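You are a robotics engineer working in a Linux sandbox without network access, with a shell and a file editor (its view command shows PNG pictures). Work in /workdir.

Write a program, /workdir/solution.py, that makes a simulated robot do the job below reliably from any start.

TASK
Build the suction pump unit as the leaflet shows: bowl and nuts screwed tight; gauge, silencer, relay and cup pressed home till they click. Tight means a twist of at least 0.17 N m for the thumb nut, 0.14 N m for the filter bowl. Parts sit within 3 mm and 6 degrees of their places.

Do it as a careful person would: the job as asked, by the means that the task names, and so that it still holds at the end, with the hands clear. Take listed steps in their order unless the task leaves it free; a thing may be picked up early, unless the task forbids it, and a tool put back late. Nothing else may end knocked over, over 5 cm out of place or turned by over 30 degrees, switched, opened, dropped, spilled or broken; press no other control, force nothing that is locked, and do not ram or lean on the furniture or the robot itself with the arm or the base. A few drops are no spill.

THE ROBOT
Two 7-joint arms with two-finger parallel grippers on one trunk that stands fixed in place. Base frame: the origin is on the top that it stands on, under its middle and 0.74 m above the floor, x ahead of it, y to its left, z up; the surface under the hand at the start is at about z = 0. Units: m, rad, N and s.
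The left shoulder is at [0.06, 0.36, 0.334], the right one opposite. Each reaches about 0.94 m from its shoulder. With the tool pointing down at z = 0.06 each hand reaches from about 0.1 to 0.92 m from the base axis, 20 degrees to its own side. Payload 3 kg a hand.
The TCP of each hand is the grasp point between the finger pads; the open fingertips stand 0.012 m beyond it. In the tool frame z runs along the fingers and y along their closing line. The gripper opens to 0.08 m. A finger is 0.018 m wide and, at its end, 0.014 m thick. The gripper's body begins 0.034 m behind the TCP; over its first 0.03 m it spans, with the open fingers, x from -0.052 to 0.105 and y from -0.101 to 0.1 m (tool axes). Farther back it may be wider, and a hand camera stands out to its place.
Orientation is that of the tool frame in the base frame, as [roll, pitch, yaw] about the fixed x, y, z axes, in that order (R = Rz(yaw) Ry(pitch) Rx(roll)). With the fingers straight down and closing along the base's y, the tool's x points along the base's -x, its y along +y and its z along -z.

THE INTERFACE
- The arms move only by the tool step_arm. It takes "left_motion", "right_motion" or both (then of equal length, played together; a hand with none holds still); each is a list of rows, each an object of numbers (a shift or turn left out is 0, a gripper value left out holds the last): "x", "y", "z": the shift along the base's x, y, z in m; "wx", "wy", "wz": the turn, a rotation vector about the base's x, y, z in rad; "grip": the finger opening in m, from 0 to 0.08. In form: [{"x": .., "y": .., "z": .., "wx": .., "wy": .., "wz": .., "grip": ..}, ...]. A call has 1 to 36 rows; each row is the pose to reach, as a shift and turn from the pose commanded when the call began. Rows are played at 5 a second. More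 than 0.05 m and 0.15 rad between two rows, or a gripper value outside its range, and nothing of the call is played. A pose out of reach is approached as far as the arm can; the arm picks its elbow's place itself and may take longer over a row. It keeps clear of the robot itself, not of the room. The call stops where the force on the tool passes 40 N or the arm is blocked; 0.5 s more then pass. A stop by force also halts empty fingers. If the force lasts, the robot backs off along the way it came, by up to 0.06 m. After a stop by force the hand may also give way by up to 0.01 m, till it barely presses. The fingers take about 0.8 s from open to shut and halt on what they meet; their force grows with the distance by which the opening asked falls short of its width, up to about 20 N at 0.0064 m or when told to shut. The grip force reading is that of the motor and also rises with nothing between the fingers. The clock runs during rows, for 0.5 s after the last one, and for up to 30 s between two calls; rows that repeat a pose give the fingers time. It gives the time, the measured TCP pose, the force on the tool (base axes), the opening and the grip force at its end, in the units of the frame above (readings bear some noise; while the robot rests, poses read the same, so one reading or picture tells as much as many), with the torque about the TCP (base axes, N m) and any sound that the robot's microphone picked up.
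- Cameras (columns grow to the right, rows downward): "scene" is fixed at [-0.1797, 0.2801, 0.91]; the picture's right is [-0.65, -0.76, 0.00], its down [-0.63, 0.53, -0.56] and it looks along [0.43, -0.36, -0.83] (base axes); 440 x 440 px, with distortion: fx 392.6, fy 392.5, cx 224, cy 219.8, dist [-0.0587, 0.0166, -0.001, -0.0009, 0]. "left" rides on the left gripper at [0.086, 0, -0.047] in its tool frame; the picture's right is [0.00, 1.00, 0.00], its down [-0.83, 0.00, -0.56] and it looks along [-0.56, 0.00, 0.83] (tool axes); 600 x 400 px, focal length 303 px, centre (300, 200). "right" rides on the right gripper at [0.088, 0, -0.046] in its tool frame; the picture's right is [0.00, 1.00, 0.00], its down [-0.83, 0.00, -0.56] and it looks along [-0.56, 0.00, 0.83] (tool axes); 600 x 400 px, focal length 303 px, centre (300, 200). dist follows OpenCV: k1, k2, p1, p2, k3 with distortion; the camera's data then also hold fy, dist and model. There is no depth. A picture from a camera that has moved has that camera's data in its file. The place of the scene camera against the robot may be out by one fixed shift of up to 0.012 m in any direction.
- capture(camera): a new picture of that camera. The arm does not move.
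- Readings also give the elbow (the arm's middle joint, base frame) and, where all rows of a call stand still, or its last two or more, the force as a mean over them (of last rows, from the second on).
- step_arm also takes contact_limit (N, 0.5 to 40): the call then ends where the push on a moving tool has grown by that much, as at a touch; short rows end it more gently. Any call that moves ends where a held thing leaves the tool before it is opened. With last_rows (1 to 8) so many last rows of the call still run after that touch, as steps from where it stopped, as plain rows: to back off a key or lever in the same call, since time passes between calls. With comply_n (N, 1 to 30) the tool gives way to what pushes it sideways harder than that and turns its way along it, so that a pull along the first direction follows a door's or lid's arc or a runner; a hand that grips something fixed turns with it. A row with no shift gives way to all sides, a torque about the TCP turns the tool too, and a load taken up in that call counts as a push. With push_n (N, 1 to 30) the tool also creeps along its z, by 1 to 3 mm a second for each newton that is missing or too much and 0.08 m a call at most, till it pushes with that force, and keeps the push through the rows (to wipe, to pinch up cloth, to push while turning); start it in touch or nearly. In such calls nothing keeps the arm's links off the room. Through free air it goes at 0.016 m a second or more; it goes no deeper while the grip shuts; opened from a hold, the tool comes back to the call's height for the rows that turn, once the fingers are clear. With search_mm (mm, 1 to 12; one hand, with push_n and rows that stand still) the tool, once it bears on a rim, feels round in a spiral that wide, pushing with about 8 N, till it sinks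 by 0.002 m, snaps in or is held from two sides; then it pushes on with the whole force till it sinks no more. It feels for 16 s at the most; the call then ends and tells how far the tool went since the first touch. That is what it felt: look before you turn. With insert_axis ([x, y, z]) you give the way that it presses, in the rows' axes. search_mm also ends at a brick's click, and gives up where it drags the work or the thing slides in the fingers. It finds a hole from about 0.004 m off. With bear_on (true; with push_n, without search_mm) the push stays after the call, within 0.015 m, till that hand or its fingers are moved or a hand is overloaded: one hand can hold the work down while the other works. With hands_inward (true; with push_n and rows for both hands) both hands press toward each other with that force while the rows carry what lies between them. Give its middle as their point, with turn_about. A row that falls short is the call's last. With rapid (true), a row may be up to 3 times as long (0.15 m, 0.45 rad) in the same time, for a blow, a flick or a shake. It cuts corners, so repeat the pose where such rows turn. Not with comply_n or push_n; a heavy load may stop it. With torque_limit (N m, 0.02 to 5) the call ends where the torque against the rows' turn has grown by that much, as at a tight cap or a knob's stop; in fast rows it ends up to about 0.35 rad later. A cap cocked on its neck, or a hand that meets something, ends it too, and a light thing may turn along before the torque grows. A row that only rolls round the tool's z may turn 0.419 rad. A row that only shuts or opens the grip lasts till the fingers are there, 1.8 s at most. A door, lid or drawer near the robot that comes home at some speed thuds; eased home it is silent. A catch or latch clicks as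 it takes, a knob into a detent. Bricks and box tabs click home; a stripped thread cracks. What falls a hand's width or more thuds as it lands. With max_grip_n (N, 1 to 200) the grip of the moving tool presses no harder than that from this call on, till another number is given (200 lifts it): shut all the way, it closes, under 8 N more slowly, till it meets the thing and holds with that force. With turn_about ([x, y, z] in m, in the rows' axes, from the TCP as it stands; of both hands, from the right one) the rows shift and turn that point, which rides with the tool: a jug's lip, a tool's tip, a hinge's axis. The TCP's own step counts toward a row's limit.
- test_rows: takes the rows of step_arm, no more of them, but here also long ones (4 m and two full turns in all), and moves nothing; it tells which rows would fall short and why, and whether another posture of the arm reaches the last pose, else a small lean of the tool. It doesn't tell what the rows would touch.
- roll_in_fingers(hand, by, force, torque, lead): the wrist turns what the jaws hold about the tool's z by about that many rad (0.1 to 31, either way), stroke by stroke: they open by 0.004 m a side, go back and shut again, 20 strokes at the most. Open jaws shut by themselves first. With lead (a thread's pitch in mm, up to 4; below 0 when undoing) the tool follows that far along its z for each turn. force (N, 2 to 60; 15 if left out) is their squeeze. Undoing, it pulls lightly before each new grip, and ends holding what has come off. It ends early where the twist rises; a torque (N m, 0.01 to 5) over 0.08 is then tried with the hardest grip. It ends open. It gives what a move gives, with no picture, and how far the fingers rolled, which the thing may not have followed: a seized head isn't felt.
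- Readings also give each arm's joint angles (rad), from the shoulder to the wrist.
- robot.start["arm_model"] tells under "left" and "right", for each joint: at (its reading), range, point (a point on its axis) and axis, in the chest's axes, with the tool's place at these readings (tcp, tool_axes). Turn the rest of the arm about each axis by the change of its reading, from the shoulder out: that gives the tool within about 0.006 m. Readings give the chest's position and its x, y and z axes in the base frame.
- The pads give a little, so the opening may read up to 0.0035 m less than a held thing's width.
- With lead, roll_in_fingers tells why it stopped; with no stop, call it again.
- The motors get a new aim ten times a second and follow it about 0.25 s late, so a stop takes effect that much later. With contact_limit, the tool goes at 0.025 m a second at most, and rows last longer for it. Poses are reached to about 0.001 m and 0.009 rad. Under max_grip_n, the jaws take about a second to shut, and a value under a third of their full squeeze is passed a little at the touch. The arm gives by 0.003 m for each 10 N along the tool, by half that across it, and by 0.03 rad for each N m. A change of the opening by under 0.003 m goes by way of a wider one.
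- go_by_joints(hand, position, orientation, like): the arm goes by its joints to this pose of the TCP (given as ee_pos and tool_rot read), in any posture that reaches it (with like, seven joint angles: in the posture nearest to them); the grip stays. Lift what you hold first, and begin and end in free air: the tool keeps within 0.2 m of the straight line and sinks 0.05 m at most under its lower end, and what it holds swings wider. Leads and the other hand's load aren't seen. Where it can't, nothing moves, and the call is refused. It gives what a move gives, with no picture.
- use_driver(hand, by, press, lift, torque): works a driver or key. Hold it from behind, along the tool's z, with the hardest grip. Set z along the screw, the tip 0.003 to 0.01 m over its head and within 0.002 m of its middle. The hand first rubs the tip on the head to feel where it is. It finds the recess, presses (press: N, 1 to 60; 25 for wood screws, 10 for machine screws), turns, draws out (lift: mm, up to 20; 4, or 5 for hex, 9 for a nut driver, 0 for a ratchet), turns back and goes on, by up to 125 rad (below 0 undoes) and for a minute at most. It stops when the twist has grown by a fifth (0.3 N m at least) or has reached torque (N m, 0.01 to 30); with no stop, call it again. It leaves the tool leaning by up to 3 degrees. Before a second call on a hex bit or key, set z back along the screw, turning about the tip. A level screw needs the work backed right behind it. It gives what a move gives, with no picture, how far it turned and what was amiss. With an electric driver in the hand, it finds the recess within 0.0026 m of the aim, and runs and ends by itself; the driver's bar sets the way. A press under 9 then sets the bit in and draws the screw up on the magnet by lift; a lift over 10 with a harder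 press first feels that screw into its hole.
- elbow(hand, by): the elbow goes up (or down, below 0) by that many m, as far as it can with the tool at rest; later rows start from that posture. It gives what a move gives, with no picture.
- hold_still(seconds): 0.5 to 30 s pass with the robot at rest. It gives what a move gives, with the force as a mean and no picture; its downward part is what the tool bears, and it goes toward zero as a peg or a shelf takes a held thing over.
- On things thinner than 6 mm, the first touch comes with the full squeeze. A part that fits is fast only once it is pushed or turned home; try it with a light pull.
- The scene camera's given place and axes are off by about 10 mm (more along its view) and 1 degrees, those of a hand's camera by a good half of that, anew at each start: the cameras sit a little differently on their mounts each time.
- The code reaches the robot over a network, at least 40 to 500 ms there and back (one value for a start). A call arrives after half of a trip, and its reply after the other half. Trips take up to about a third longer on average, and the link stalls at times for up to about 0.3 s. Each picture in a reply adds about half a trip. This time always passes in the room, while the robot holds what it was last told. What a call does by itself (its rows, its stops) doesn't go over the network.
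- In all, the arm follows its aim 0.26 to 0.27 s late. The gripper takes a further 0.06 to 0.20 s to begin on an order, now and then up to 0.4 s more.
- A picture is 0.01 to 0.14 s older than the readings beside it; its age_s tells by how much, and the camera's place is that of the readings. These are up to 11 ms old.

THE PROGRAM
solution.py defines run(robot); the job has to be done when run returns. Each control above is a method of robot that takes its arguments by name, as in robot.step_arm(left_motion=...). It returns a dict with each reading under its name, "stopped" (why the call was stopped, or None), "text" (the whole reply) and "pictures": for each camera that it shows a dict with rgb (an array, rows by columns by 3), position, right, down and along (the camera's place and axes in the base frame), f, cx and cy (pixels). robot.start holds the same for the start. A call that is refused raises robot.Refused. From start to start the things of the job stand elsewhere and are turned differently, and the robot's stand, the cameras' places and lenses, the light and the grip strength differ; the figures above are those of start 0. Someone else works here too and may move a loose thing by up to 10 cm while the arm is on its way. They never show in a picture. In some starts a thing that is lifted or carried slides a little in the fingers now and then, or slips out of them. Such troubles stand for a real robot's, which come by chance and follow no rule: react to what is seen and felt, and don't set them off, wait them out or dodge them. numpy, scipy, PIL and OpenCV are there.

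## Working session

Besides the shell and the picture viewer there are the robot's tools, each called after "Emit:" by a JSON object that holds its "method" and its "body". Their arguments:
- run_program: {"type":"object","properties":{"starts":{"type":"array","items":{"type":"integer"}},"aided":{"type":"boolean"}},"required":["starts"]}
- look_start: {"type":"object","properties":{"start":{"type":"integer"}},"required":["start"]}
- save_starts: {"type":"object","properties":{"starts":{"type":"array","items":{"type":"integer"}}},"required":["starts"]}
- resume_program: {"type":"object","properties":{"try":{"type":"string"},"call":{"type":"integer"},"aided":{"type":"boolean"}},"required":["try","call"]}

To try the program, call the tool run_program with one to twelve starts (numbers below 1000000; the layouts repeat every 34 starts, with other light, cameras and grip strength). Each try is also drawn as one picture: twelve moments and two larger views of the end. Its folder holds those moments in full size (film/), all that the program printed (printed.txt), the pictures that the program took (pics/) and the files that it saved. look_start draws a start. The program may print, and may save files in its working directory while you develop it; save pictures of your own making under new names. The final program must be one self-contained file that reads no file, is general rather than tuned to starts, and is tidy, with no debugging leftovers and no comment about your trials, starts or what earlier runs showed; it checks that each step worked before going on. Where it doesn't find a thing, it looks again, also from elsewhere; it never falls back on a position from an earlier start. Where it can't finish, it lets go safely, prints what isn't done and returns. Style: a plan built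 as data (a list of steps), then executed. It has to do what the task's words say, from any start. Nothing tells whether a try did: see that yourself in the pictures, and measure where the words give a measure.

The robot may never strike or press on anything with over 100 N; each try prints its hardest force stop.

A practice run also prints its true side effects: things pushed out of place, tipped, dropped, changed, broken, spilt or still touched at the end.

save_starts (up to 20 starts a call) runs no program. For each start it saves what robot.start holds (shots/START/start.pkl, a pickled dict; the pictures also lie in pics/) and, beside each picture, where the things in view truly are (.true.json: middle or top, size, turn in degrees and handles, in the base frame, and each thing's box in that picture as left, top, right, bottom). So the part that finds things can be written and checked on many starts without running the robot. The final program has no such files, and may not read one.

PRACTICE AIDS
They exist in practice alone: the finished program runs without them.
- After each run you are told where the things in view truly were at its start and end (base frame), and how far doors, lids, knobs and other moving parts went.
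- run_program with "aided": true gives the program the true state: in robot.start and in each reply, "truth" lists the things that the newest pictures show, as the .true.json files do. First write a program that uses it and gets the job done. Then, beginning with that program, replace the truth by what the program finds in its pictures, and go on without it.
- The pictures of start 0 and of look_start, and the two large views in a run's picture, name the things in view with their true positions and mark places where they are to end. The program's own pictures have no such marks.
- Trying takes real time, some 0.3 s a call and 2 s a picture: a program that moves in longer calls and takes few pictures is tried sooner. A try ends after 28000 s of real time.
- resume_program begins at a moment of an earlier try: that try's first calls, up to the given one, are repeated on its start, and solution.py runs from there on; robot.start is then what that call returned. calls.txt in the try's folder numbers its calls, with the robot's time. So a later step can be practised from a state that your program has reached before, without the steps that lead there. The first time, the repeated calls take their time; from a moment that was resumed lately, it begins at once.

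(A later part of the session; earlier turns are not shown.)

```bash
cd /workdir && cat src/g_planner.py
```

```text
# ---------------------------------------------------------------- choosing grasps

CRUISE = 0.105
STANDOFF = 0.12
HANDOVER_COST = 3.0
MEETING_PLACES = np.array([(0.37, 0.0, 0.22), (0.42, 0.0, 0.29), (0.46, 0.03, 0.37)])
DIAL = np.arange(24) * np.pi / 12
STROKES = (2.5, 1.65, 1.05, 0.5)
cost_of = attrgetter('cost')


def span_of(points, tools):
    """The opening with which the fingers pass some points freely on their way along each tool's axis."""
    x, y, z = np.moveaxis(apply(inv(tools), points), -1, 0)
    return 2 * np.where((np.abs(x) < 0.0105) & (z < 0.013), np.abs(y), 0).max(-1) + 0.009


@dataclass(eq=False)
class Grasp:
    """How the tool holds a part: its pose in the part's frame, and the width between the pads."""
    shape: Shape
    pose: np.ndarray
    width: float
    cost: float = 0.0

    @property
    def slant(self):
        return angle_between(self.pose[:3, 2], -UP)

    @property
    def load(self):
        return apply(inv(self.pose), self.shape.corners)

    @cached_property
    def span(self):
        return max(float(span_of(self.shape.cloud, self.pose)), self.width + 0.009)


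@dataclass
class Approach:
    """Ways for a hand to come down to a grasp in a straight line: tool poses, and for each the posture high above it."""
    cost: float
    hand: str
    grasp: Grasp
    opening: float
    tools: list
    hovers: list


@dataclass
class Meeting:
    """A way to pass a part: the giver's posture, the taker's postures before it closes in, and the taker's grasp."""
    cost: float
    giving: np.ndarray
    taking: list
    grasp: Grasp


@cache
def grasps(kind):
    """The grasps that a kind of part allows, from above, aslant, from the side and from below."""
    found = []
    for (rank, (height, width, *phase)), slant, depth in product(enumerate(kind.holds), range(-165, 181, 15), (1, 4, 7)):
        pose = spin(np.radians(sum(phase))) @ frame(turn(1, np.radians(slant)) @ DOWN, height * MM * UP)
        grasp = Grasp(kind.shape, pose @ shift(0, 0, -depth * MM), width * MM, 0.2 * rank + 0.03 * depth)
        points, boxes = apply(inv(grasp.pose), kind.shape.cloud), hand_boxes(grasp.width + 0.002)
        if box_distance(boxes, points).min() > 0 and box_distance(boxes[:len(PALM_BOXES)], points).min() > 0.007:
            found.append(grasp)
    return found


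def spins(kind, count=24):
    """The turns about its axis that leave a part looking the same."""
    count = kind.sides or count
    return spin(np.arange(count) * 2 * np.pi / count)


def pinch(gaps, least, ample=0.008):
    """The cost of going through narrow gaps."""
    return np.where(gaps > least, 1.5 * np.maximum(0, 1 - gaps / ample) ** 2, np.inf)


def rise_from(bottom):
    return max(0.05, CRUISE - bottom)


def descent(space, grasp, tools, opening, rise, costs=0.0, ways=UP, turning=0.0):
    """The best approach to any of some tool poses, with room to roll on by so much there; None if there is none.

    The way of each pose is how the hand shifts, on drawing back, for each metre that it rises.
    """
    costs, ways = costs + space.stigma(tools), ways + np.zeros((len(tools), 3))
    wrists = apply(tools, [[0, 0, -0.207]])[:, 0] - BASES[space.hand] - 0.334 * UP
    gaps = np.where(np.isfinite(costs) & (norm(wrists) < 0.83), 1.0, -1.0)
    for height in (0, 0.012, 0.03, 0.06, rise):
        live = np.flatnonzero(gaps > 0.0008)
        if len(live):
            gaps[live] = np.minimum(gaps[live], space.hand_gap(shift(height * ways[live]) @ tools[live], opening, reach=0.008))
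    costs = costs + pinch(gaps, 0.0008)
    live = np.argsort(costs)[:min(300, np.isfinite(costs).sum())]
    which, q = space.solutions(tools[live])
    which, found = live[which], []
    prices = np.where(q[:, 6] + turning < space.limits[1, 6] - 0.04, costs[which], np.inf)
    for cost, k, posture in space.choices(which, q, prices, 16):
        line = follow(space.hand, posture, shift(np.outer([0.33, 0.67, 1], rise * ways[k])) @ tools[k])
        rolled = follow(space.hand, posture + turning * np.eye(7)[6], tools[k] @ spin(np.arange(turning, -0.01, -0.3)))
        if space.allows(np.vstack([line, rolled])):
            whirl = min(5, (np.abs(np.diff(line, axis=0, prepend=[posture])).max() / 0.25) ** 3)
            found.append((cost + whirl + max(0, space.strain(line[-1]) - space.strain(posture)), tools[k], line[-1]))
        if len(found) > 3 and cost > min(map(first, found)):
            break
    if not found:
        return None
    costs, tools, hovers = zip(*[one for one in sorted(found, key=first) if one[0] < min(map(first, found)) + 3])
    return Approach(costs[0], space.hand, grasp, opening, tools, hovers)


def cheapest(options):
    return min(filter(None, options), key=cost_of, default=None)


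@cache
def fine_hand_model(opening):
    fingers, rest = hand_boxes(opening, fingers_only=True), np.reshape(PALM_BOXES + WRIST_BOXES, (-1, 3, 2)) * MM
    return np.vstack([fingers, rest]), np.vstack([box_points(fingers, 0.003), box_points(rest, 0.01)])


def hands_gap(poses, opening, other_opening):
    """The least room between a hand and the other one at some poses in its tool frame."""
    (boxes, points), (other_boxes, other_points) = (fine_hand_model(round(o, 3)) for o in (opening, other_opening))
    return min(box_distance(boxes, apply(poses, other_points)).min(),
               box_distance(other_boxes, apply(inv(poses), points)).min())


@cache
def mates(kind, held, wanted):
    """The spins of a grasp by which a second hand can take a held part, the best first, each with its cost."""
    found, backs = [], shift(np.outer([0, 0.008, 0.016, 0.028, 0.045, 0.07], UP))
    for pose in spins(kind, 4) @ wanted.pose:
        relative = inv(held.pose) @ pose
        if relative[2, 2] < 0.4 and (gap := hands_gap(relative[None], held.width, wanted.span)) > 0.002:
            gap = min(gap, hands_gap(relative @ inv(backs), held.width, wanted.span),
                      hands_gap(backs @ relative, held.span, wanted.width))
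            if gap > 0.002:
                found.append((2 * pinch(gap, 0.002) + 0.3 * abs(relative[1, 1]), Grasp(kind.shape, pose, wanted.width)))
    return sorted(found, key=first)


class Planner:
    """Finds the best chain of grasps that takes a part to its seat: in one hand, or passed once or twice."""

    def __init__(self, bench, part, seat=None, drop=0.0):
        self.bench, self.part, self.seat, self.drop, self.kind = bench, part, seat, drop, KINDS[part.name]
        self.others = bench.things(without=part)
        for name in ('space', 'picking', 'seating', 'meeting'):
            setattr(self, name, cache(getattr(self, name)))

    def space(self, hand, with_part=None):
        """A hand's surroundings, with the part where it lies, in its seat, or left out."""
        part = self.part.at(self.seat) if with_part == 'seated' else self.part
        return self.bench.space(hand, self.others + [part] * bool(with_part))

    def pick_poses(self, grasp):
        """The tool poses of a grasp on the loose part that do not lean too far, and the cost of each lean."""
        poses = [self.part.pose]
        if self.kind.flips and abs(self.part.axis[2]) < 0.5:
            poses.append(flipped(self.part).pose)
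        if not self.kind.sides:
            poses = [pose @ spin(np.arctan2(pose[2, 1], pose[2, 0])) for pose in poses]
        tools = np.vstack([pose @ spins(self.kind) @ grasp.pose for pose in poses])
        lean, skew = angle_between(tools[:, :3, 2], -UP), np.abs(tools[:, 2, 1])
        fair = (lean < 0.9) & (skew < 0.55)
        return tools[fair], (lean[fair] / 0.6) ** 2 + 2 * skew[fair] ** 2

    def picking(self, hand, grasp):
        tools, costs = self.pick_poses(grasp)
        space, rise = self.space(hand, 'lying'), rise_from(self.part.bottom)
        wide = descent(space, grasp, tools, min(grasp.span + 0.008, 0.08), rise, costs)
        if wide and wide.cost < costs.min() + 0.9:
            return wide
        return cheapest([wide, descent(space, grasp, tools, grasp.span - 0.001, rise, costs + 0.1)])

    def seating(self, hand, grasp):
        options = []
        for drop in {0.0, self.drop}:
            tools = shift(drop * UP) @ self.seat @ spins(self.kind) @ grasp.pose
            shut = self.space(hand).hand_gap(tools, grasp.width, reach=0.002)
            costs = np.where(shut > 0.0008, (grasp.slant / 0.52) ** 2 + 150 * drop, np.inf)
            rise = rise_from(self.seat[2, 3] + drop)
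            options.append(descent(self.space(hand, 'seated'), grasp, tools, grasp.span - 0.002, rise, costs))
        return cheapest(options)

    def rough_poses(self, height, yaw, lean, skew, depth):
        """Tool poses with a point of the part's axis between the pads, their openings, and what lean and misfit cost."""
        rots = turn(2, yaw) @ turn(1, lean) @ turn(0, skew) @ DOWN
        inset = np.c_[np.tanh(9 * rots[:, 2, 0]) * (depth - 0.003), 0 * depth, -depth]
        tools = frame(rots, apply(self.part.pose, np.outer(height, UP))) @ shift(inset)
        spans = np.hstack([span_of(self.part.cloud(), some) for some in np.array_split(tools, 20)])
        closing = np.abs(rots[:, :, 1] @ self.part.pose[:3, :3])
        square = closing.max(1) if self.kind.sides else np.maximum(closing[:, 2], norm(closing[:, :2]))
        costs = (np.arccos(square.clip(0, 1)) / 0.35) ** 2 + (lean / 0.7) ** 2 + 4 * skew ** 2 + (depth / 0.007) ** 3
        return tools, np.ceil(spans / 0.004) * 0.004, costs

    def ways_out(self, tools):
        """Upright and slanting ways to draw the part out: each one's tool pose, its shift per rise, and its cost."""
        which, veer = lattice(range(len(tools)), (0, 0.45, -0.45, 0.85, -0.85)).T
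        sides = tools[which.astype(int), :3, 1]
        ways = np.einsum('nij,nj->ni', rotmat(veer[:, None] * sides), UP - sides * sides[:, 2:])
        ways, cloud = ways / ways[:, 2:], self.part.cloud()
        passed = cloud[::len(cloud) // 80] + np.multiply.outer([0.012, 0.025, 0.04, 0.06], ways)[:, :, None]
        room = cKDTree(self.space('right').points).query(passed, distance_upper_bound=0.004)[0].min((0, 2))
        return which.astype(int), ways, np.where((room < 0.004) & (veer != 0), np.inf, veer ** 2)

    def snatching(self):
        """The best rough pick, good only for moving the part aside, or None. The search closes in on near misses."""
        part, random, best = self.part, np.random.default_rng(0), None
        heights = [part.shape.middle[2]] + [hold[0] * MM for hold in self.kind.holds[:2]]
        heading = np.arctan2(*part.pose[1::-1, 2 if abs(part.axis[2]) < 0.95 else 0])
        trials = lattice(heights, heading + DIAL, ticks(1.3, 0.26), (0, 0.25, -0.25), (0.003, 0.007, 0.0093))
        for _ in range(5):
            tools, openings, costs = self.rough_poses(*trials.T)
            gaps = np.full(len(tools), -1.0)
            for opening in np.unique(openings[openings < 0.081]):
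                live = np.flatnonzero((openings == opening) & (costs < (best.cost - 0.3 if best else 9)))
                gaps[live] = self.space('right', 'lying').hand_gap(tools[live], opening, reach=0.008)
                live = live[gaps[live] > 0.0008]
                live = live[np.argsort(costs[live])[:150]]
                for hand in HANDS if len(live) else ():
                    which, ways, prices = self.ways_out(tools[live])
                    best = cheapest([best, descent(self.space(hand, 'lying'), None, tools[live[which]], opening,
                                                   rise_from(part.bottom), costs[live[which]] + prices, ways)])
            if best and best.cost < 4:
                break
            trials = trials[np.argsort(0.0003 * costs - gaps)[:120]].repeat(20, 0)
            trials += random.normal(0, (0.002, 0.1, 0.08, 0.06, 0.001), trials.shape)
            trials = trials.clip((min(heights), -9, -1.4, -0.4, 0.002), (max(heights), 12, 1.4, 0.4, 0.0095))
        return best

    def meeting(self, giver, held, wanted):
        taker, side = OTHER[giver], 1 if giver == 'right' else -1
        for price, grasp in mates(self.kind, held, wanted)[:2]:
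            relative = inv(held.pose) @ grasp.pose
            across = unit(UP - relative[:3, 2])
            ahead = unit(np.cross(across, np.cross(UP + relative[:3, 2] + [1e-3, 0, 0], across)))
            level = np.diag([-side, side, -1]) @ np.array([np.cross(across, ahead), across, ahead])
            place, yaw, roll, pitch = lattice(range(len(MEETING_PLACES)), (0, 0.45, -0.45), (0, 0.4, -0.4), HEADINGS).T
            givers = frame(turn(2, yaw) @ turn(0, roll) @ turn(1, pitch) @ level, MEETING_PLACES[place.astype(int)])
            fair = np.flatnonzero(np.maximum(givers[:, 2, 2], (givers @ relative)[:, 2, 2]) < 0.2)
            costs = 0.2 * place[fair]
            for hand, tools in ((giver, givers[fair]), (taker, givers[fair] @ relative @ shift(0, 0, -STANDOFF))):
                which, q = self.space(hand).solutions(tools, 0.35)
                least = np.full(len(fair), np.inf)
                np.minimum.at(least, which, self.space(hand).strain(q))
                costs += least
            for k in np.argsort(costs)[:12]:
                if postures := self.meeting_postures(giver, held, givers[fair[k]], givers[fair[k]] @ relative):
                    return Meeting(price + costs[k] / 2, *postures, grasp)
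        return None

    def meeting_postures(self, giver, held, giving, taking):
        """Postures from which the giver can draw back and the taker can close in, or None."""
        postures = [None]
        for hand, start, way in ((giver, giving, -STANDOFF), (OTHER[giver], taking @ shift(0, 0, -STANDOFF), STANDOFF)):
            space = self.bench.space(hand, self.others, postures[0], transit=True)
            alone = self.bench.space(hand, self.others, transit=True)
            line = start @ shift(np.outer([0, 0.33, 0.67, 1], way * UP))
            if space.hand_gap(line[:1], 0.06)[0] < 0.015 or alone.hand_gap(line, 0.06, held.load).min() < 0.015:
                return None
            lines = [follow(hand, q, line) for _, _, q in space.choices(*space.solutions(line[:1]), 0, 4, 0.025)]
            postures = [q[0] for q in lines if alone.allows(q)]
            if not postures:
                return None
            if hand == giver:
                offered = postures[0]
        return offered, postures

    def chains(self, held):
        """Each hand that may begin, with the grasps that follow one another and the least that they cost."""
        every = grasps(self.kind)
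        upright = [g for g in every if g.slant < 0.3]
        sideways = [g for g in every if round(np.degrees(g.slant)) in (90, 135, 180)]
        tails = [()] + [(g,) for g in upright] + [(a, b) for a in sideways for b in upright if b.slant < 0.1]
        prices = [sum(g.cost + HANDOVER_COST for g in tail) + sum((g.slant / 0.52) ** 2 for g in tail[-1:]) for tail in tails]
        if held:
            starts = [(0, held.hand, held.grasp)]
        else:
            starts = [(g.cost + costs.min(), hand, g) for g in every if len(costs := self.pick_poses(g)[1]) for hand in HANDS]
        return sorted(((cost + (price if tail else (slant / 0.52) ** 2), hand, (grasp, *tail))
                       for cost, hand, grasp in starts for slant in [grasp.slant]
                       for price, tail in zip(prices, tails) if tail or slant < 0.85), key=first)

    def best(self, held=None):
        """The moves of the cheapest chain, if any: a pick unless the part is held, the meetings, and the seating."""
        best, least = None, np.inf
        for bound, hand, chain in self.chains(held):
            if bound + 1.0 >= least:
                break
            hands = [hand, OTHER[hand], hand][:len(chain)]
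            passes = list(zip(hands, chain, chain[1:]))
            if not (last := self.seating(hands[-1], chain[-1])) or not (held or self.picking(hand, chain[0])):
                continue
            moves = [] if held else [self.picking(hand, chain[0])]
            cost = sum(m.cost for m in moves + [last]) + sum(g.cost for g in chain) + HANDOVER_COST * len(passes)
            if cost + 0.5 >= least or not all(mates(self.kind, a, b) for _, a, b in passes):
                continue
            if cost + sum(mates(self.kind, a, b)[0][0] + 0.8 for _, a, b in passes) < least:
                meetings = [self.meeting(*one) for one in passes]
                if all(meetings) and (cost := cost + sum(m.cost for m in meetings)) < least:
                    best, least = moves + meetings + [last], cost
        return best

    def from_above(self, height, opening, turning=0.0):
        """The best approach to a height on the seated part's axis, with room to turn the hand by so much; or None."""
        options, grasp = [], Grasp(self.kind.shape, frame(DOWN, height * UP), opening)
        for hand in HANDS:
            space, tools = self.space(hand), self.seat @ spin(DIAL) @ grasp.pose
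            gaps = space.hand_gap(tools, opening, reach=0.008)
            swept = np.min([np.roll(gaps, k) for k in range(int(np.ceil(turning / 0.265)) + 1)], 0)
            options.append(descent(space, grasp, tools, opening, rise_from(self.seat[2, 3]), pinch(swept, 0.0003), turning=turning))
        return cheapest(options)

    def screwing(self, height, opening):
        """The best approach for turning the seated part and the stroke that it leaves room for, or None."""
        options = []
        for price, (lift, stroke) in enumerate(product((0, 0.003), STROKES)):
            if all(price + 0.5 < option[0] for option in options):
                if approach := self.from_above(height + lift, opening, stroke):
                    options.append((price + approach.cost, approach, stroke))
        return min(options, key=first)[1:] if options else None
```

```bash
cd /workdir && cat src/h_skills.py src/i_plan.py
```

```text
# ---------------------------------------------------------------- handling the parts

ATTEMPTS = 8
PATIENCE = 1500
GRIP_SPREAD = np.array([0.0007, 0.0002, 0.001, 0.015, 0.025, 0.02])


@dataclass
class Step:
    """A part that goes to a site of the chassis, and how it is made fast there.

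    The heights are those of its underside, in millimetres: where it enters, where it comes to rest, and at home.
    Where the fingers have no room, it may be let go by as much as drop above its rest.
    A part with a thread is gripped at grip above its home and turned until it takes the torque.
    """
    part: str
    site: tuple
    entry: float
    rest: float
    home: float
    finish: str = 'leave'
    drop: float = 0.0
    pitch: float = 0.0
    grip: float = 0.0
    torque: float = 0.0

    def seat(self, height):
        return shift(np.array([*self.site, height]) * MM)


@dataclass
class Hold:
    """A part in a hand, a rotation of the tool at which it can be laid down, and how often it failed to go on."""
    hand: str
    name: str
    grasp: Grasp
    lie: np.ndarray
    failures: int = 0


class Fitter:
    """Carries out the steps, checks each, and tries again where one did not work."""

    def __init__(self, robot, parts):
        self.body = Body(robot)
        self.bench = Bench(self.body, parts)
        self.exits, self.doubted, self.staged, self.placed = {}, [], [], None

    def persist(self, action):
        """Tries something until it works, so many times and for so many seconds at most."""
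        deadline = self.body.reading['clock'] + PATIENCE
        for shunned in self.bench.shunned.values():
            shunned.clear()
        for attempt in range(1, ATTEMPTS + 1):
            try:
                return action()
            except Trouble:
                self.recover()
                if attempt == ATTEMPTS or self.body.reading['clock'] > deadline:
                    raise

    def carry_out(self, step):
        def go_on():
            if self.placed is None:
                self.bring(step)
            getattr(self, step.finish)(step)

        self.placed, self.body.clicks = None, 0
        self.persist(go_on)

    def bring(self, step):
        """Gets a part from wherever it is on to its site, planning afresh after every move."""
        bench = self.bench
        for _ in range(10):
            part = self.held_part() if bench.held else bench.find(step.part)
            seat = bench.chassis.pose @ step.seat(step.rest)
            moves = Planner(bench, part, seat, step.drop * MM).best(bench.held)
            if not moves:
                self.set_down() if bench.held else self.make_room(part, seat)
            elif not bench.held:
                self.pick(part, moves[0])
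            elif isinstance(moves[0], Meeting):
                self.hand_over(moves[0])
            elif self.insert(step, moves[0]):
                return
        self.set_down()
        raise Trouble(f'the {step.part} could not be brought to its site')

    def make_room(self, part, seat):
        """Moves one loose part to a free spot: the one that is wanted, or else one that is near it or near its seat."""
        bench = self.bench
        fresh = [t for t in bench.loose() if all(norm(t.centre - spot) > 0.04 for spot in self.staged)]
        focus = part.centre if part in fresh else seat[:3, 3]
        near = [t for t in fresh if norm(t.centre - focus) < 0.14]
        for lead in sorted(near, key=lambda t: norm(t.centre - focus) - t.centre[2]):
            leads = [t for t in bench.loose() if t.name == lead.name and overlap(t, lead)]
            for thing in [part] if lead is part else bench.examine(leads[0]) if leads else ():
                if approach := Planner(bench, thing).snatching():
                    self.pick(thing, approach)
                    return self.set_down()
        self.staged.clear()
        raise Trouble(f'the hands have no room at the {part.name}')

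    # ---- going in and drawing back

    def hover(self, approach):
        """Brings a hand high above one of the tool poses of an approach, and tells which pose that is."""
        bench, body, hand = self.bench, self.body, approach.hand
        bench.park(OTHER[hand])
        if not bench.held:
            body.grip(hand, approach.opening)
        k = bench.travel(hand, approach.hovers, bench.held.grasp.load if bench.held else None)
        tool, top = approach.tools[k], forward(hand, approach.hovers[k])[7, :3, 3]
        if not body.reaches(hand, tool):
            self.balk(hand, tool, 'the arm cannot go down there')
        self.exits[hand] = top, unit(top - tool[:3, 3])
        return tool

    def balk(self, hand, tool, reason):
        """Gives up a tool pose, so that the next plan takes another one if it can."""
        way = between(self.body.pose(hand), tool, [0.3, 0.6, 1])
        self.bench.shunned[hand].append(follow(hand, self.body.joints(hand), way)[-1])
        raise Trouble(reason)

    def come_down(self, hand, tool):
        if self.body.glide(hand, shift(0.025 * self.exits[hand][1]) @ tool, 6):
            self.body.glide(hand, tool, 4, 0.003)
        if norm((self.body.pose(hand) - tool)[:3, 3]) > 0.004:
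            self.balk(hand, tool, 'the hand met something on its way down')

    def withdraw(self, hand):
        """Draws a hand back the way it came in, giving way sideways if it catches."""
        if hand in self.exits:
            body, (top, way) = self.body, self.exits.pop(hand)
            pose = shift(max(0, (top - body.pose(hand)[:3, 3]) @ way) * way) @ body.pose(hand)
            if not body.glide(hand, pose, 10) and not body.glide(hand, pose, 20):
                if body.call('step_arm', **body.motion(hand, pose, 0.004), comply_n=3)['stopped']:
                    raise Trouble(f'the {hand} hand is caught')

    def recover(self):
        """Takes both hands back into free air."""
        for hand in HANDS:
            with suppress(Trouble):
                self.withdraw(hand)

    # ---- the part in the hand

    def held_part(self):
        held = self.bench.held
        return Thing(held.name, held.grasp.shape, self.body.pose(held.hand) @ inv(held.grasp.pose))

    def close_on(self, hand, part, tool, width=None):
        """Shuts a hand that stands at about a tool pose on a part, and tells the grasp that this gives.

        The pads centre the part; along them it stays where it was.
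        """
        body, opening = self.body, self.body.opening(hand)
        body.grip(hand, 0)
        width = width or max(body.opening(hand) + 0.001, 0.007)
        if not -0.0048 < body.opening(hand) - width < 0.003:
            body.grip(hand, opening)
            self.balk(hand, tool, f'the fingers missed the {part.name}')
        miss = apply(inv(body.pose(hand)), tool[:3, 3])
        return Grasp(part.shape, inv(part.pose) @ tool @ shift(-miss * [1, 0, 1]), width)

    def feel(self):
        """Checks that the part is still between the pads as it was."""
        held, opening = self.bench.held, self.body.opening(self.bench.held.hand)
        if opening < 0.002:
            self.bench.last_seen[held.name] = self.held_part().centre * [1, 1, 0]
            self.bench.held = None
            self.withdraw(held.hand)
            self.body.grip(held.hand, 0.06)
            raise Trouble(f'the {held.name} slipped out of the fingers')
        if abs(opening - held.grasp.width + 0.001) > 0.0045:
            held.grasp = Grasp(held.grasp.shape, held.grasp.pose, opening + 0.001)
            self.recover()
            self.set_down()
            raise Trouble(f'the {held.name} turned in the fingers')

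    def regard(self, views):
        """Measures afresh how the part sits between the pads, and tells how far it had slid.

        The likeliest case counts most: it is as it was, it has sunk, or, as only two pictures tell, it has turned.
        """
        held, belief = self.bench.held, self.held_part()
        kind, tool = KINDS[held.name], self.body.pose(held.hand)
        ray, closing = unit(belief.centre - views[0].eye), tool[:3, 1]
        sinking = np.outer(np.arange(0.002, 0.016, 0.0004), closing * closing[2] - UP)
        cases = [(1.15, 1, [belief.pose]), (1.08, 1.5, search(kind, views, belief.pose[None], sinking)[0])]
        if len(views) > 1:
            depth, angle = lattice(ticks(0.012, 0.002), ticks(0.65, 0.05)).T
            shifted = shift(np.outer(depth, ray)) @ about(tool[:3, 3], rotmat(np.outer(angle, closing))) @ belief.pose
            cases.append((1, 4, search(kind, views, shifted, np.outer(ticks(0.012, 0.0004), np.cross(ray, closing)), 3)[0]))
        options = []
        for credit, slack, poses in cases:
            for pose in poses:
                prior = pose, GRIP_SPREAD * [slack, 1, slack, 1, slack, 1] * (1 if views[1:] else 0.3), tool[:3, :3]
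                part = fit(belief.at(pose), views, (4, 3, 2, 1.5), prior=prior)
                options.append((credit * agreement(part, views), part))
        part = max(options, key=first)[1]
        held.grasp = Grasp(part.shape, inv(part.pose) @ tool, held.grasp.width)
        return norm(part.cloud() - belief.cloud()).max()

    # ---- picking, passing and putting down

    def pick(self, part, approach):
        bench, hand = self.bench, approach.hand
        tool, view, others = self.hover(approach), bench.snap(hand), bench.things(without=part)
        lying = part.pose, [0.003, 0.003, 0.0005, 0.02, 0.02, 0.05], np.eye(3)
        seen = fit(part, [view], occluders=others, prior=lying)
        if merit(seen, [view]) > 0.2 and norm(seen.centre - part.centre) < 0.004:
            part, tool = part.at(shift(seen.centre - part.centre) @ part.pose), shift(seen.centre - part.centre) @ tool
        elif view.shows(part.centre[None], others, 20)[0] and all(norm(spot - part.centre) > 0.003 for spot in self.doubted):
            self.doubted.append(part.centre)
            bench.leads[part] = SURE
            bench.notice(view, [part.name])
            raise Trouble(f'the {part.name} is no longer where it was')
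        self.come_down(hand, tool)
        if approach.grasp:
            part = part.at(tool @ inv(approach.grasp.pose))
        grasp = self.close_on(hand, part, tool, approach.grasp and approach.grasp.width)
        bench.held = Hold(hand, part.name, grasp, tool[:3, :3])
        bench.forget(part)
        self.withdraw(hand)
        self.feel()

    def hand_over(self, meeting):
        bench, body, held = self.bench, self.body, self.bench.held
        giver, taker, grasp = held.hand, OTHER[held.hand], meeting.grasp
        bench.park(taker)
        body.grip(taker, grasp.span)
        bench.travel(giver, [meeting.giving], held.grasp.load)
        self.feel()
        bench.travel(taker, meeting.taking)
        self.exits[taker] = body.pose(taker)[:3, 3], -body.pose(taker)[:3, 2]
        body.glide(taker, self.held_part().pose @ grasp.pose @ shift(0, 0, -0.06), 6)
        self.feel()
        self.regard([bench.snap(giver), bench.snap(taker)])
        tool = self.held_part().pose @ grasp.pose
        if hands_gap((inv(held.grasp.pose) @ grasp.pose)[None], held.grasp.width, grasp.span) < 0.001:
            raise Trouble(f'the {held.name} slid too far for the other hand to take it')
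        if body.reaches(taker, tool) and body.glide(taker, tool @ shift(0, 0, -0.028), 5):
            body.glide(taker, tool, 5, 0.003)
        if norm((body.pose(taker) - tool)[:3, 3]) > 0.004:
            self.balk(taker, tool, 'the hands could not meet')
        grasp = self.close_on(taker, self.held_part(), tool, grasp.width)
        bench.held = Hold(taker, held.name, grasp, grasp.pose[:3, :3] if grasp.slant < 0.85 else DOWN)
        body.grip(giver, held.grasp.span)
        back = -body.pose(giver)[:3, 2]
        self.exits = {giver: (body.pose(giver)[:3, 3] + STANDOFF * back, back)}
        self.withdraw(giver)
        bench.park(giver)
        self.feel()

    def set_down(self):
        """Lays a held part on a free spot of the bench, from where it can be picked up anew."""
        bench, body, held = self.bench, self.body, self.bench.held
        if not held:
            return
        opening, space, options = min(held.grasp.span + 0.004, 0.08), bench.space(held.hand, bench.things()), []
        for spots, (price, rot) in product(np.array_split(bench.free_spots()[:400:4], 5), enumerate((held.lie, DOWN))):
            reach = -(np.vstack([held.grasp.load, box_points(hand_boxes(opening), 1)]) @ rot[2]).min()
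            tools = frame(turn(2, HEADINGS) @ rot, spots[:, None] + (reach + 0.004) * UP).reshape(-1, 4, 4)
            costs = 4 * price + 0.1 * np.arange(len(spots)).repeat(len(HEADINGS))
            options.append(descent(space, held.grasp, tools, opening, CRUISE, costs))
            if price and any(options):
                break
        else:
            raise Trouble(f'there is no room to put the {held.name} down')
        tool = self.hover(cheapest(options))
        if body.glide(held.hand, shift(0, 0, 0.02) @ tool, 3):
            body.glide(held.hand, shift(0, 0, -0.007) @ tool, 2, 0.0015)
        body.grip(held.hand, opening)
        self.staged.append(self.held_part().centre)
        bench.leads[self.held_part()], bench.held = 1.0, None
        self.withdraw(held.hand)

    # ---- fitting

    def insert(self, step, approach):
        """Lowers the held part on to its site, feeling round if it lands on a rim. False if it needs a new plan."""
        bench, body, hand = self.bench, self.body, approach.hand
        tool = self.hover(approach)
        seat = inv(bench.chassis.pose) @ tool @ inv(approach.grasp.pose)
        self.feel()
        views = bench.both_views(self.held_part().centre)
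        self.feel()
        if max(self.regard(views), bench.refit_chassis(views, [self.held_part()])) > 0.003:
            return False
        tool, depth = bench.chassis.pose @ seat @ bench.held.grasp.pose, step.entry * MM - seat[2, 3]
        overshoot = 0.003 * (seat[2, 3] < (step.rest + 1) * MM)

        def gap():
            return 0.0 if body.clicks else self.held_part().pose[2, 3] - seat[2, 3]

        if body.glide(hand, shift((depth + 0.006) * UP) @ tool, 5):
            body.glide(hand, shift(-overshoot * UP) @ tool, 4, 0.0015)
            for before in (gap() for _ in range(2)):
                if before > depth / 2:
                    body.grope(hand)
                if gap() > before - 0.002:
                    break
        self.feel()
        if gap() > depth / 2:
            bench.held.failures += 1
            self.withdraw(hand)
            if bench.held.failures > 2:
                self.set_down()
            raise Trouble(f'the {step.part} would not go on')
        for limit in (10, 18, 26) if step.finish == 'press' else ():
            if not body.clicks:
                body.nudge(hand, ((step.home - 10) * MM - self.held_part().pose[2, 3]) * UP, limit, 0.001)
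        body.grip(hand, approach.opening)
        self.placed, bench.held = Thing(step.part, approach.grasp.shape, seat), None
        bench.fitted.append(self.placed)
        self.withdraw(hand)
        self.measure(step, hand)
        return True

    def measure(self, step, hand):
        """Looks at the part on its site and notes its height. If it does not sit there, it counts as loose again."""
        bench, placed = self.bench, self.placed
        views = [bench.snap(hand)]
        views += filter(None, [bench.look(apply(bench.chassis.pose, placed.centre), 0.17, 0.85, unlike=views)])
        bench.refit_chassis(views)
        site, others = bench.chassis.pose @ placed.pose, bench.assembly(without=placed)
        heights = np.arange(step.home - 3, step.entry + 2) * MM - site[2, 3]
        pose = search(KINDS[step.part], views, shift(np.outer(heights, UP)) @ site, np.zeros((1, 3)))[0][0]
        sitting = pose, [0.002, 0.002, 0.005, 0.1, 0.1, 0.1], np.eye(3)
        part = fit(placed.at(pose), views, (3, 2, 1.5), FREE, others, prior=sitting)

        def sits(thing):
            return (norm((thing.pose - site)[:2, 3]) < 0.0028 and angle_between(thing.axis, UP) < 0.09
                    and step.home - 3 < thing.pose[2, 3] / MM < step.rest + step.drop + 3)

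        if agreement(part, views, others) < 0.4 or not sits(part):
            bench.fitted.remove(placed)
            bench.leads[part], self.placed = 1.0, None
            studied = bench.examine(part)
            if not studied or not sits(part := studied[0]):
                self.body.clicks = 0
                raise Trouble(f'the {step.part} does not sit on its site')
            bench.forget(part)
            bench.fitted.append(placed)
        placed.pose[2, 3], self.placed = part.pose[2, 3] if step.finish != 'leave' else step.home * MM, placed

    def leave(self, step):
        """A part that only lies in its place needs nothing more."""

    def press(self, step):
        """Presses a part home with the shut fingertips, unless it has clicked home already."""
        bench, body = self.bench, self.body
        if body.clicks:
            return
        planner = Planner(bench, self.placed, bench.chassis.pose @ step.seat(step.home))
        if not (approach := planner.from_above(self.placed.shape.corners[:, 2].max() + 0.0135, 0.002)):
            raise Trouble(f'there is no room to press the {step.part}')
        hand, tool = approach.hand, self.hover(approach)
        body.glide(hand, shift(0, 0, self.placed.pose[2, 3] - step.home * MM + 0.004) @ tool, 5)
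        body.glide(hand, shift(0, 0, -0.014) @ tool, 30, 0.001)
        self.withdraw(hand)
        body.grip(hand, 0.06)
        self.measure(step, hand)
        if not body.clicks and self.placed.pose[2, 3] / MM > step.home + 1.2:
            raise Trouble(f'the {step.part} has not clicked home')

    def screw(self, step):
        """Runs a nut or the bowl down its thread with a light grip, then turns it on till it takes its torque."""
        bench, body, width = self.bench, self.body, KINDS[step.part].holds[0][1] * MM
        planner = Planner(bench, self.placed, bench.chassis.pose @ step.seat(step.home))
        if not (plan := planner.screwing(step.grip * MM, width + 0.0075)):
            raise Trouble(f'there is no room to turn the {step.part}')
        approach, stroke = plan
        hand, tool = approach.hand, self.hover(approach)
        self.come_down(hand, tool)
        wind, squeeze = partial(body.wind, hand, tool, approach.opening), 2.5 * step.torque / width
        strokes = int(2 * np.pi * (self.placed.pose[2, 3] / MM - step.home + 2) / step.pitch / stroke) + 2
        for left in range(strokes, -1, -1):
            if wind(stroke, width - 0.0045, 0.12) or not left:
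                wind(min(stroke, 1), 0.0, 1.2 * step.torque, 0.05, squeeze)
                if tight := wind(min(stroke, 1), 0.0, step.torque, 0.05, squeeze):
                    break
                squeeze = min(1.3 * squeeze, 50)
        self.withdraw(hand)
        self.measure(step, hand)
        if not tight or self.placed.pose[2, 3] / MM > step.home + 2.5:
            raise Trouble(f'the {step.part} is not tight')


# ---------------------------------------------------------------- the job

NUT = dict(finish='screw', pitch=1, grip=15, torque=0.25)
PLAN = [
    Step('rubber pad', NEST, entry=27, rest=9, home=9, drop=10),
    Step('vacuum pump', NEST, entry=27, rest=21, home=21),
    Step('clamp plate', NEST, entry=77, rest=42.4, home=42.4),
    Step('thumb nut', STUD_A, entry=63.3, rest=53.4, home=47.4, **NUT),
    Step('thumb nut', STUD_B, entry=63.3, rest=53.4, home=47.4, **NUT),
    Step('valve coil', VALVE, entry=81.5, rest=36.6, home=36.6),
    Step('filter element', FILTER, entry=48, rest=32.8, home=32.8),
    Step('thumb nut', VALVE, entry=81.5, rest=72.5, home=66.6, **NUT),
    Step('filter bowl', FILTER, entry=62.5, rest=31.3, home=25.4, finish='screw', pitch=2, grip=34, torque=0.22),
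    Step('bronze silencer', VENT, entry=31.6, rest=19, home=15.3, finish='press'),
    Step('vacuum gauge', PORT, entry=33.3, rest=20.5, home=17.4, finish='press'),
    Step('suction cup', BARB, entry=42, rest=35.5, home=33.2, finish='press'),
    Step('relay', SOCKET, entry=24.2, rest=19.3, home=19.3, finish='press')]


def run(robot):
    fitter, left = Fitter(robot, [step.part for step in PLAN]), list(PLAN)
    try:
        fitter.persist(fitter.bench.survey)
        while left:
            fitter.carry_out(left[0])
            left.pop(0)
    except Trouble as trouble:
        print(f'Stopped: {trouble}. Not done: ' + ', '.join(step.part for step in left))
    for tidy in (fitter.set_down, partial(fitter.bench.park, 'left'), partial(fitter.bench.park, 'right')):
        try:
            tidy()
        except Trouble as trouble:
            print(f'While clearing the hands: {trouble}.')
    if not left:
        print('The pump unit is built.')
```

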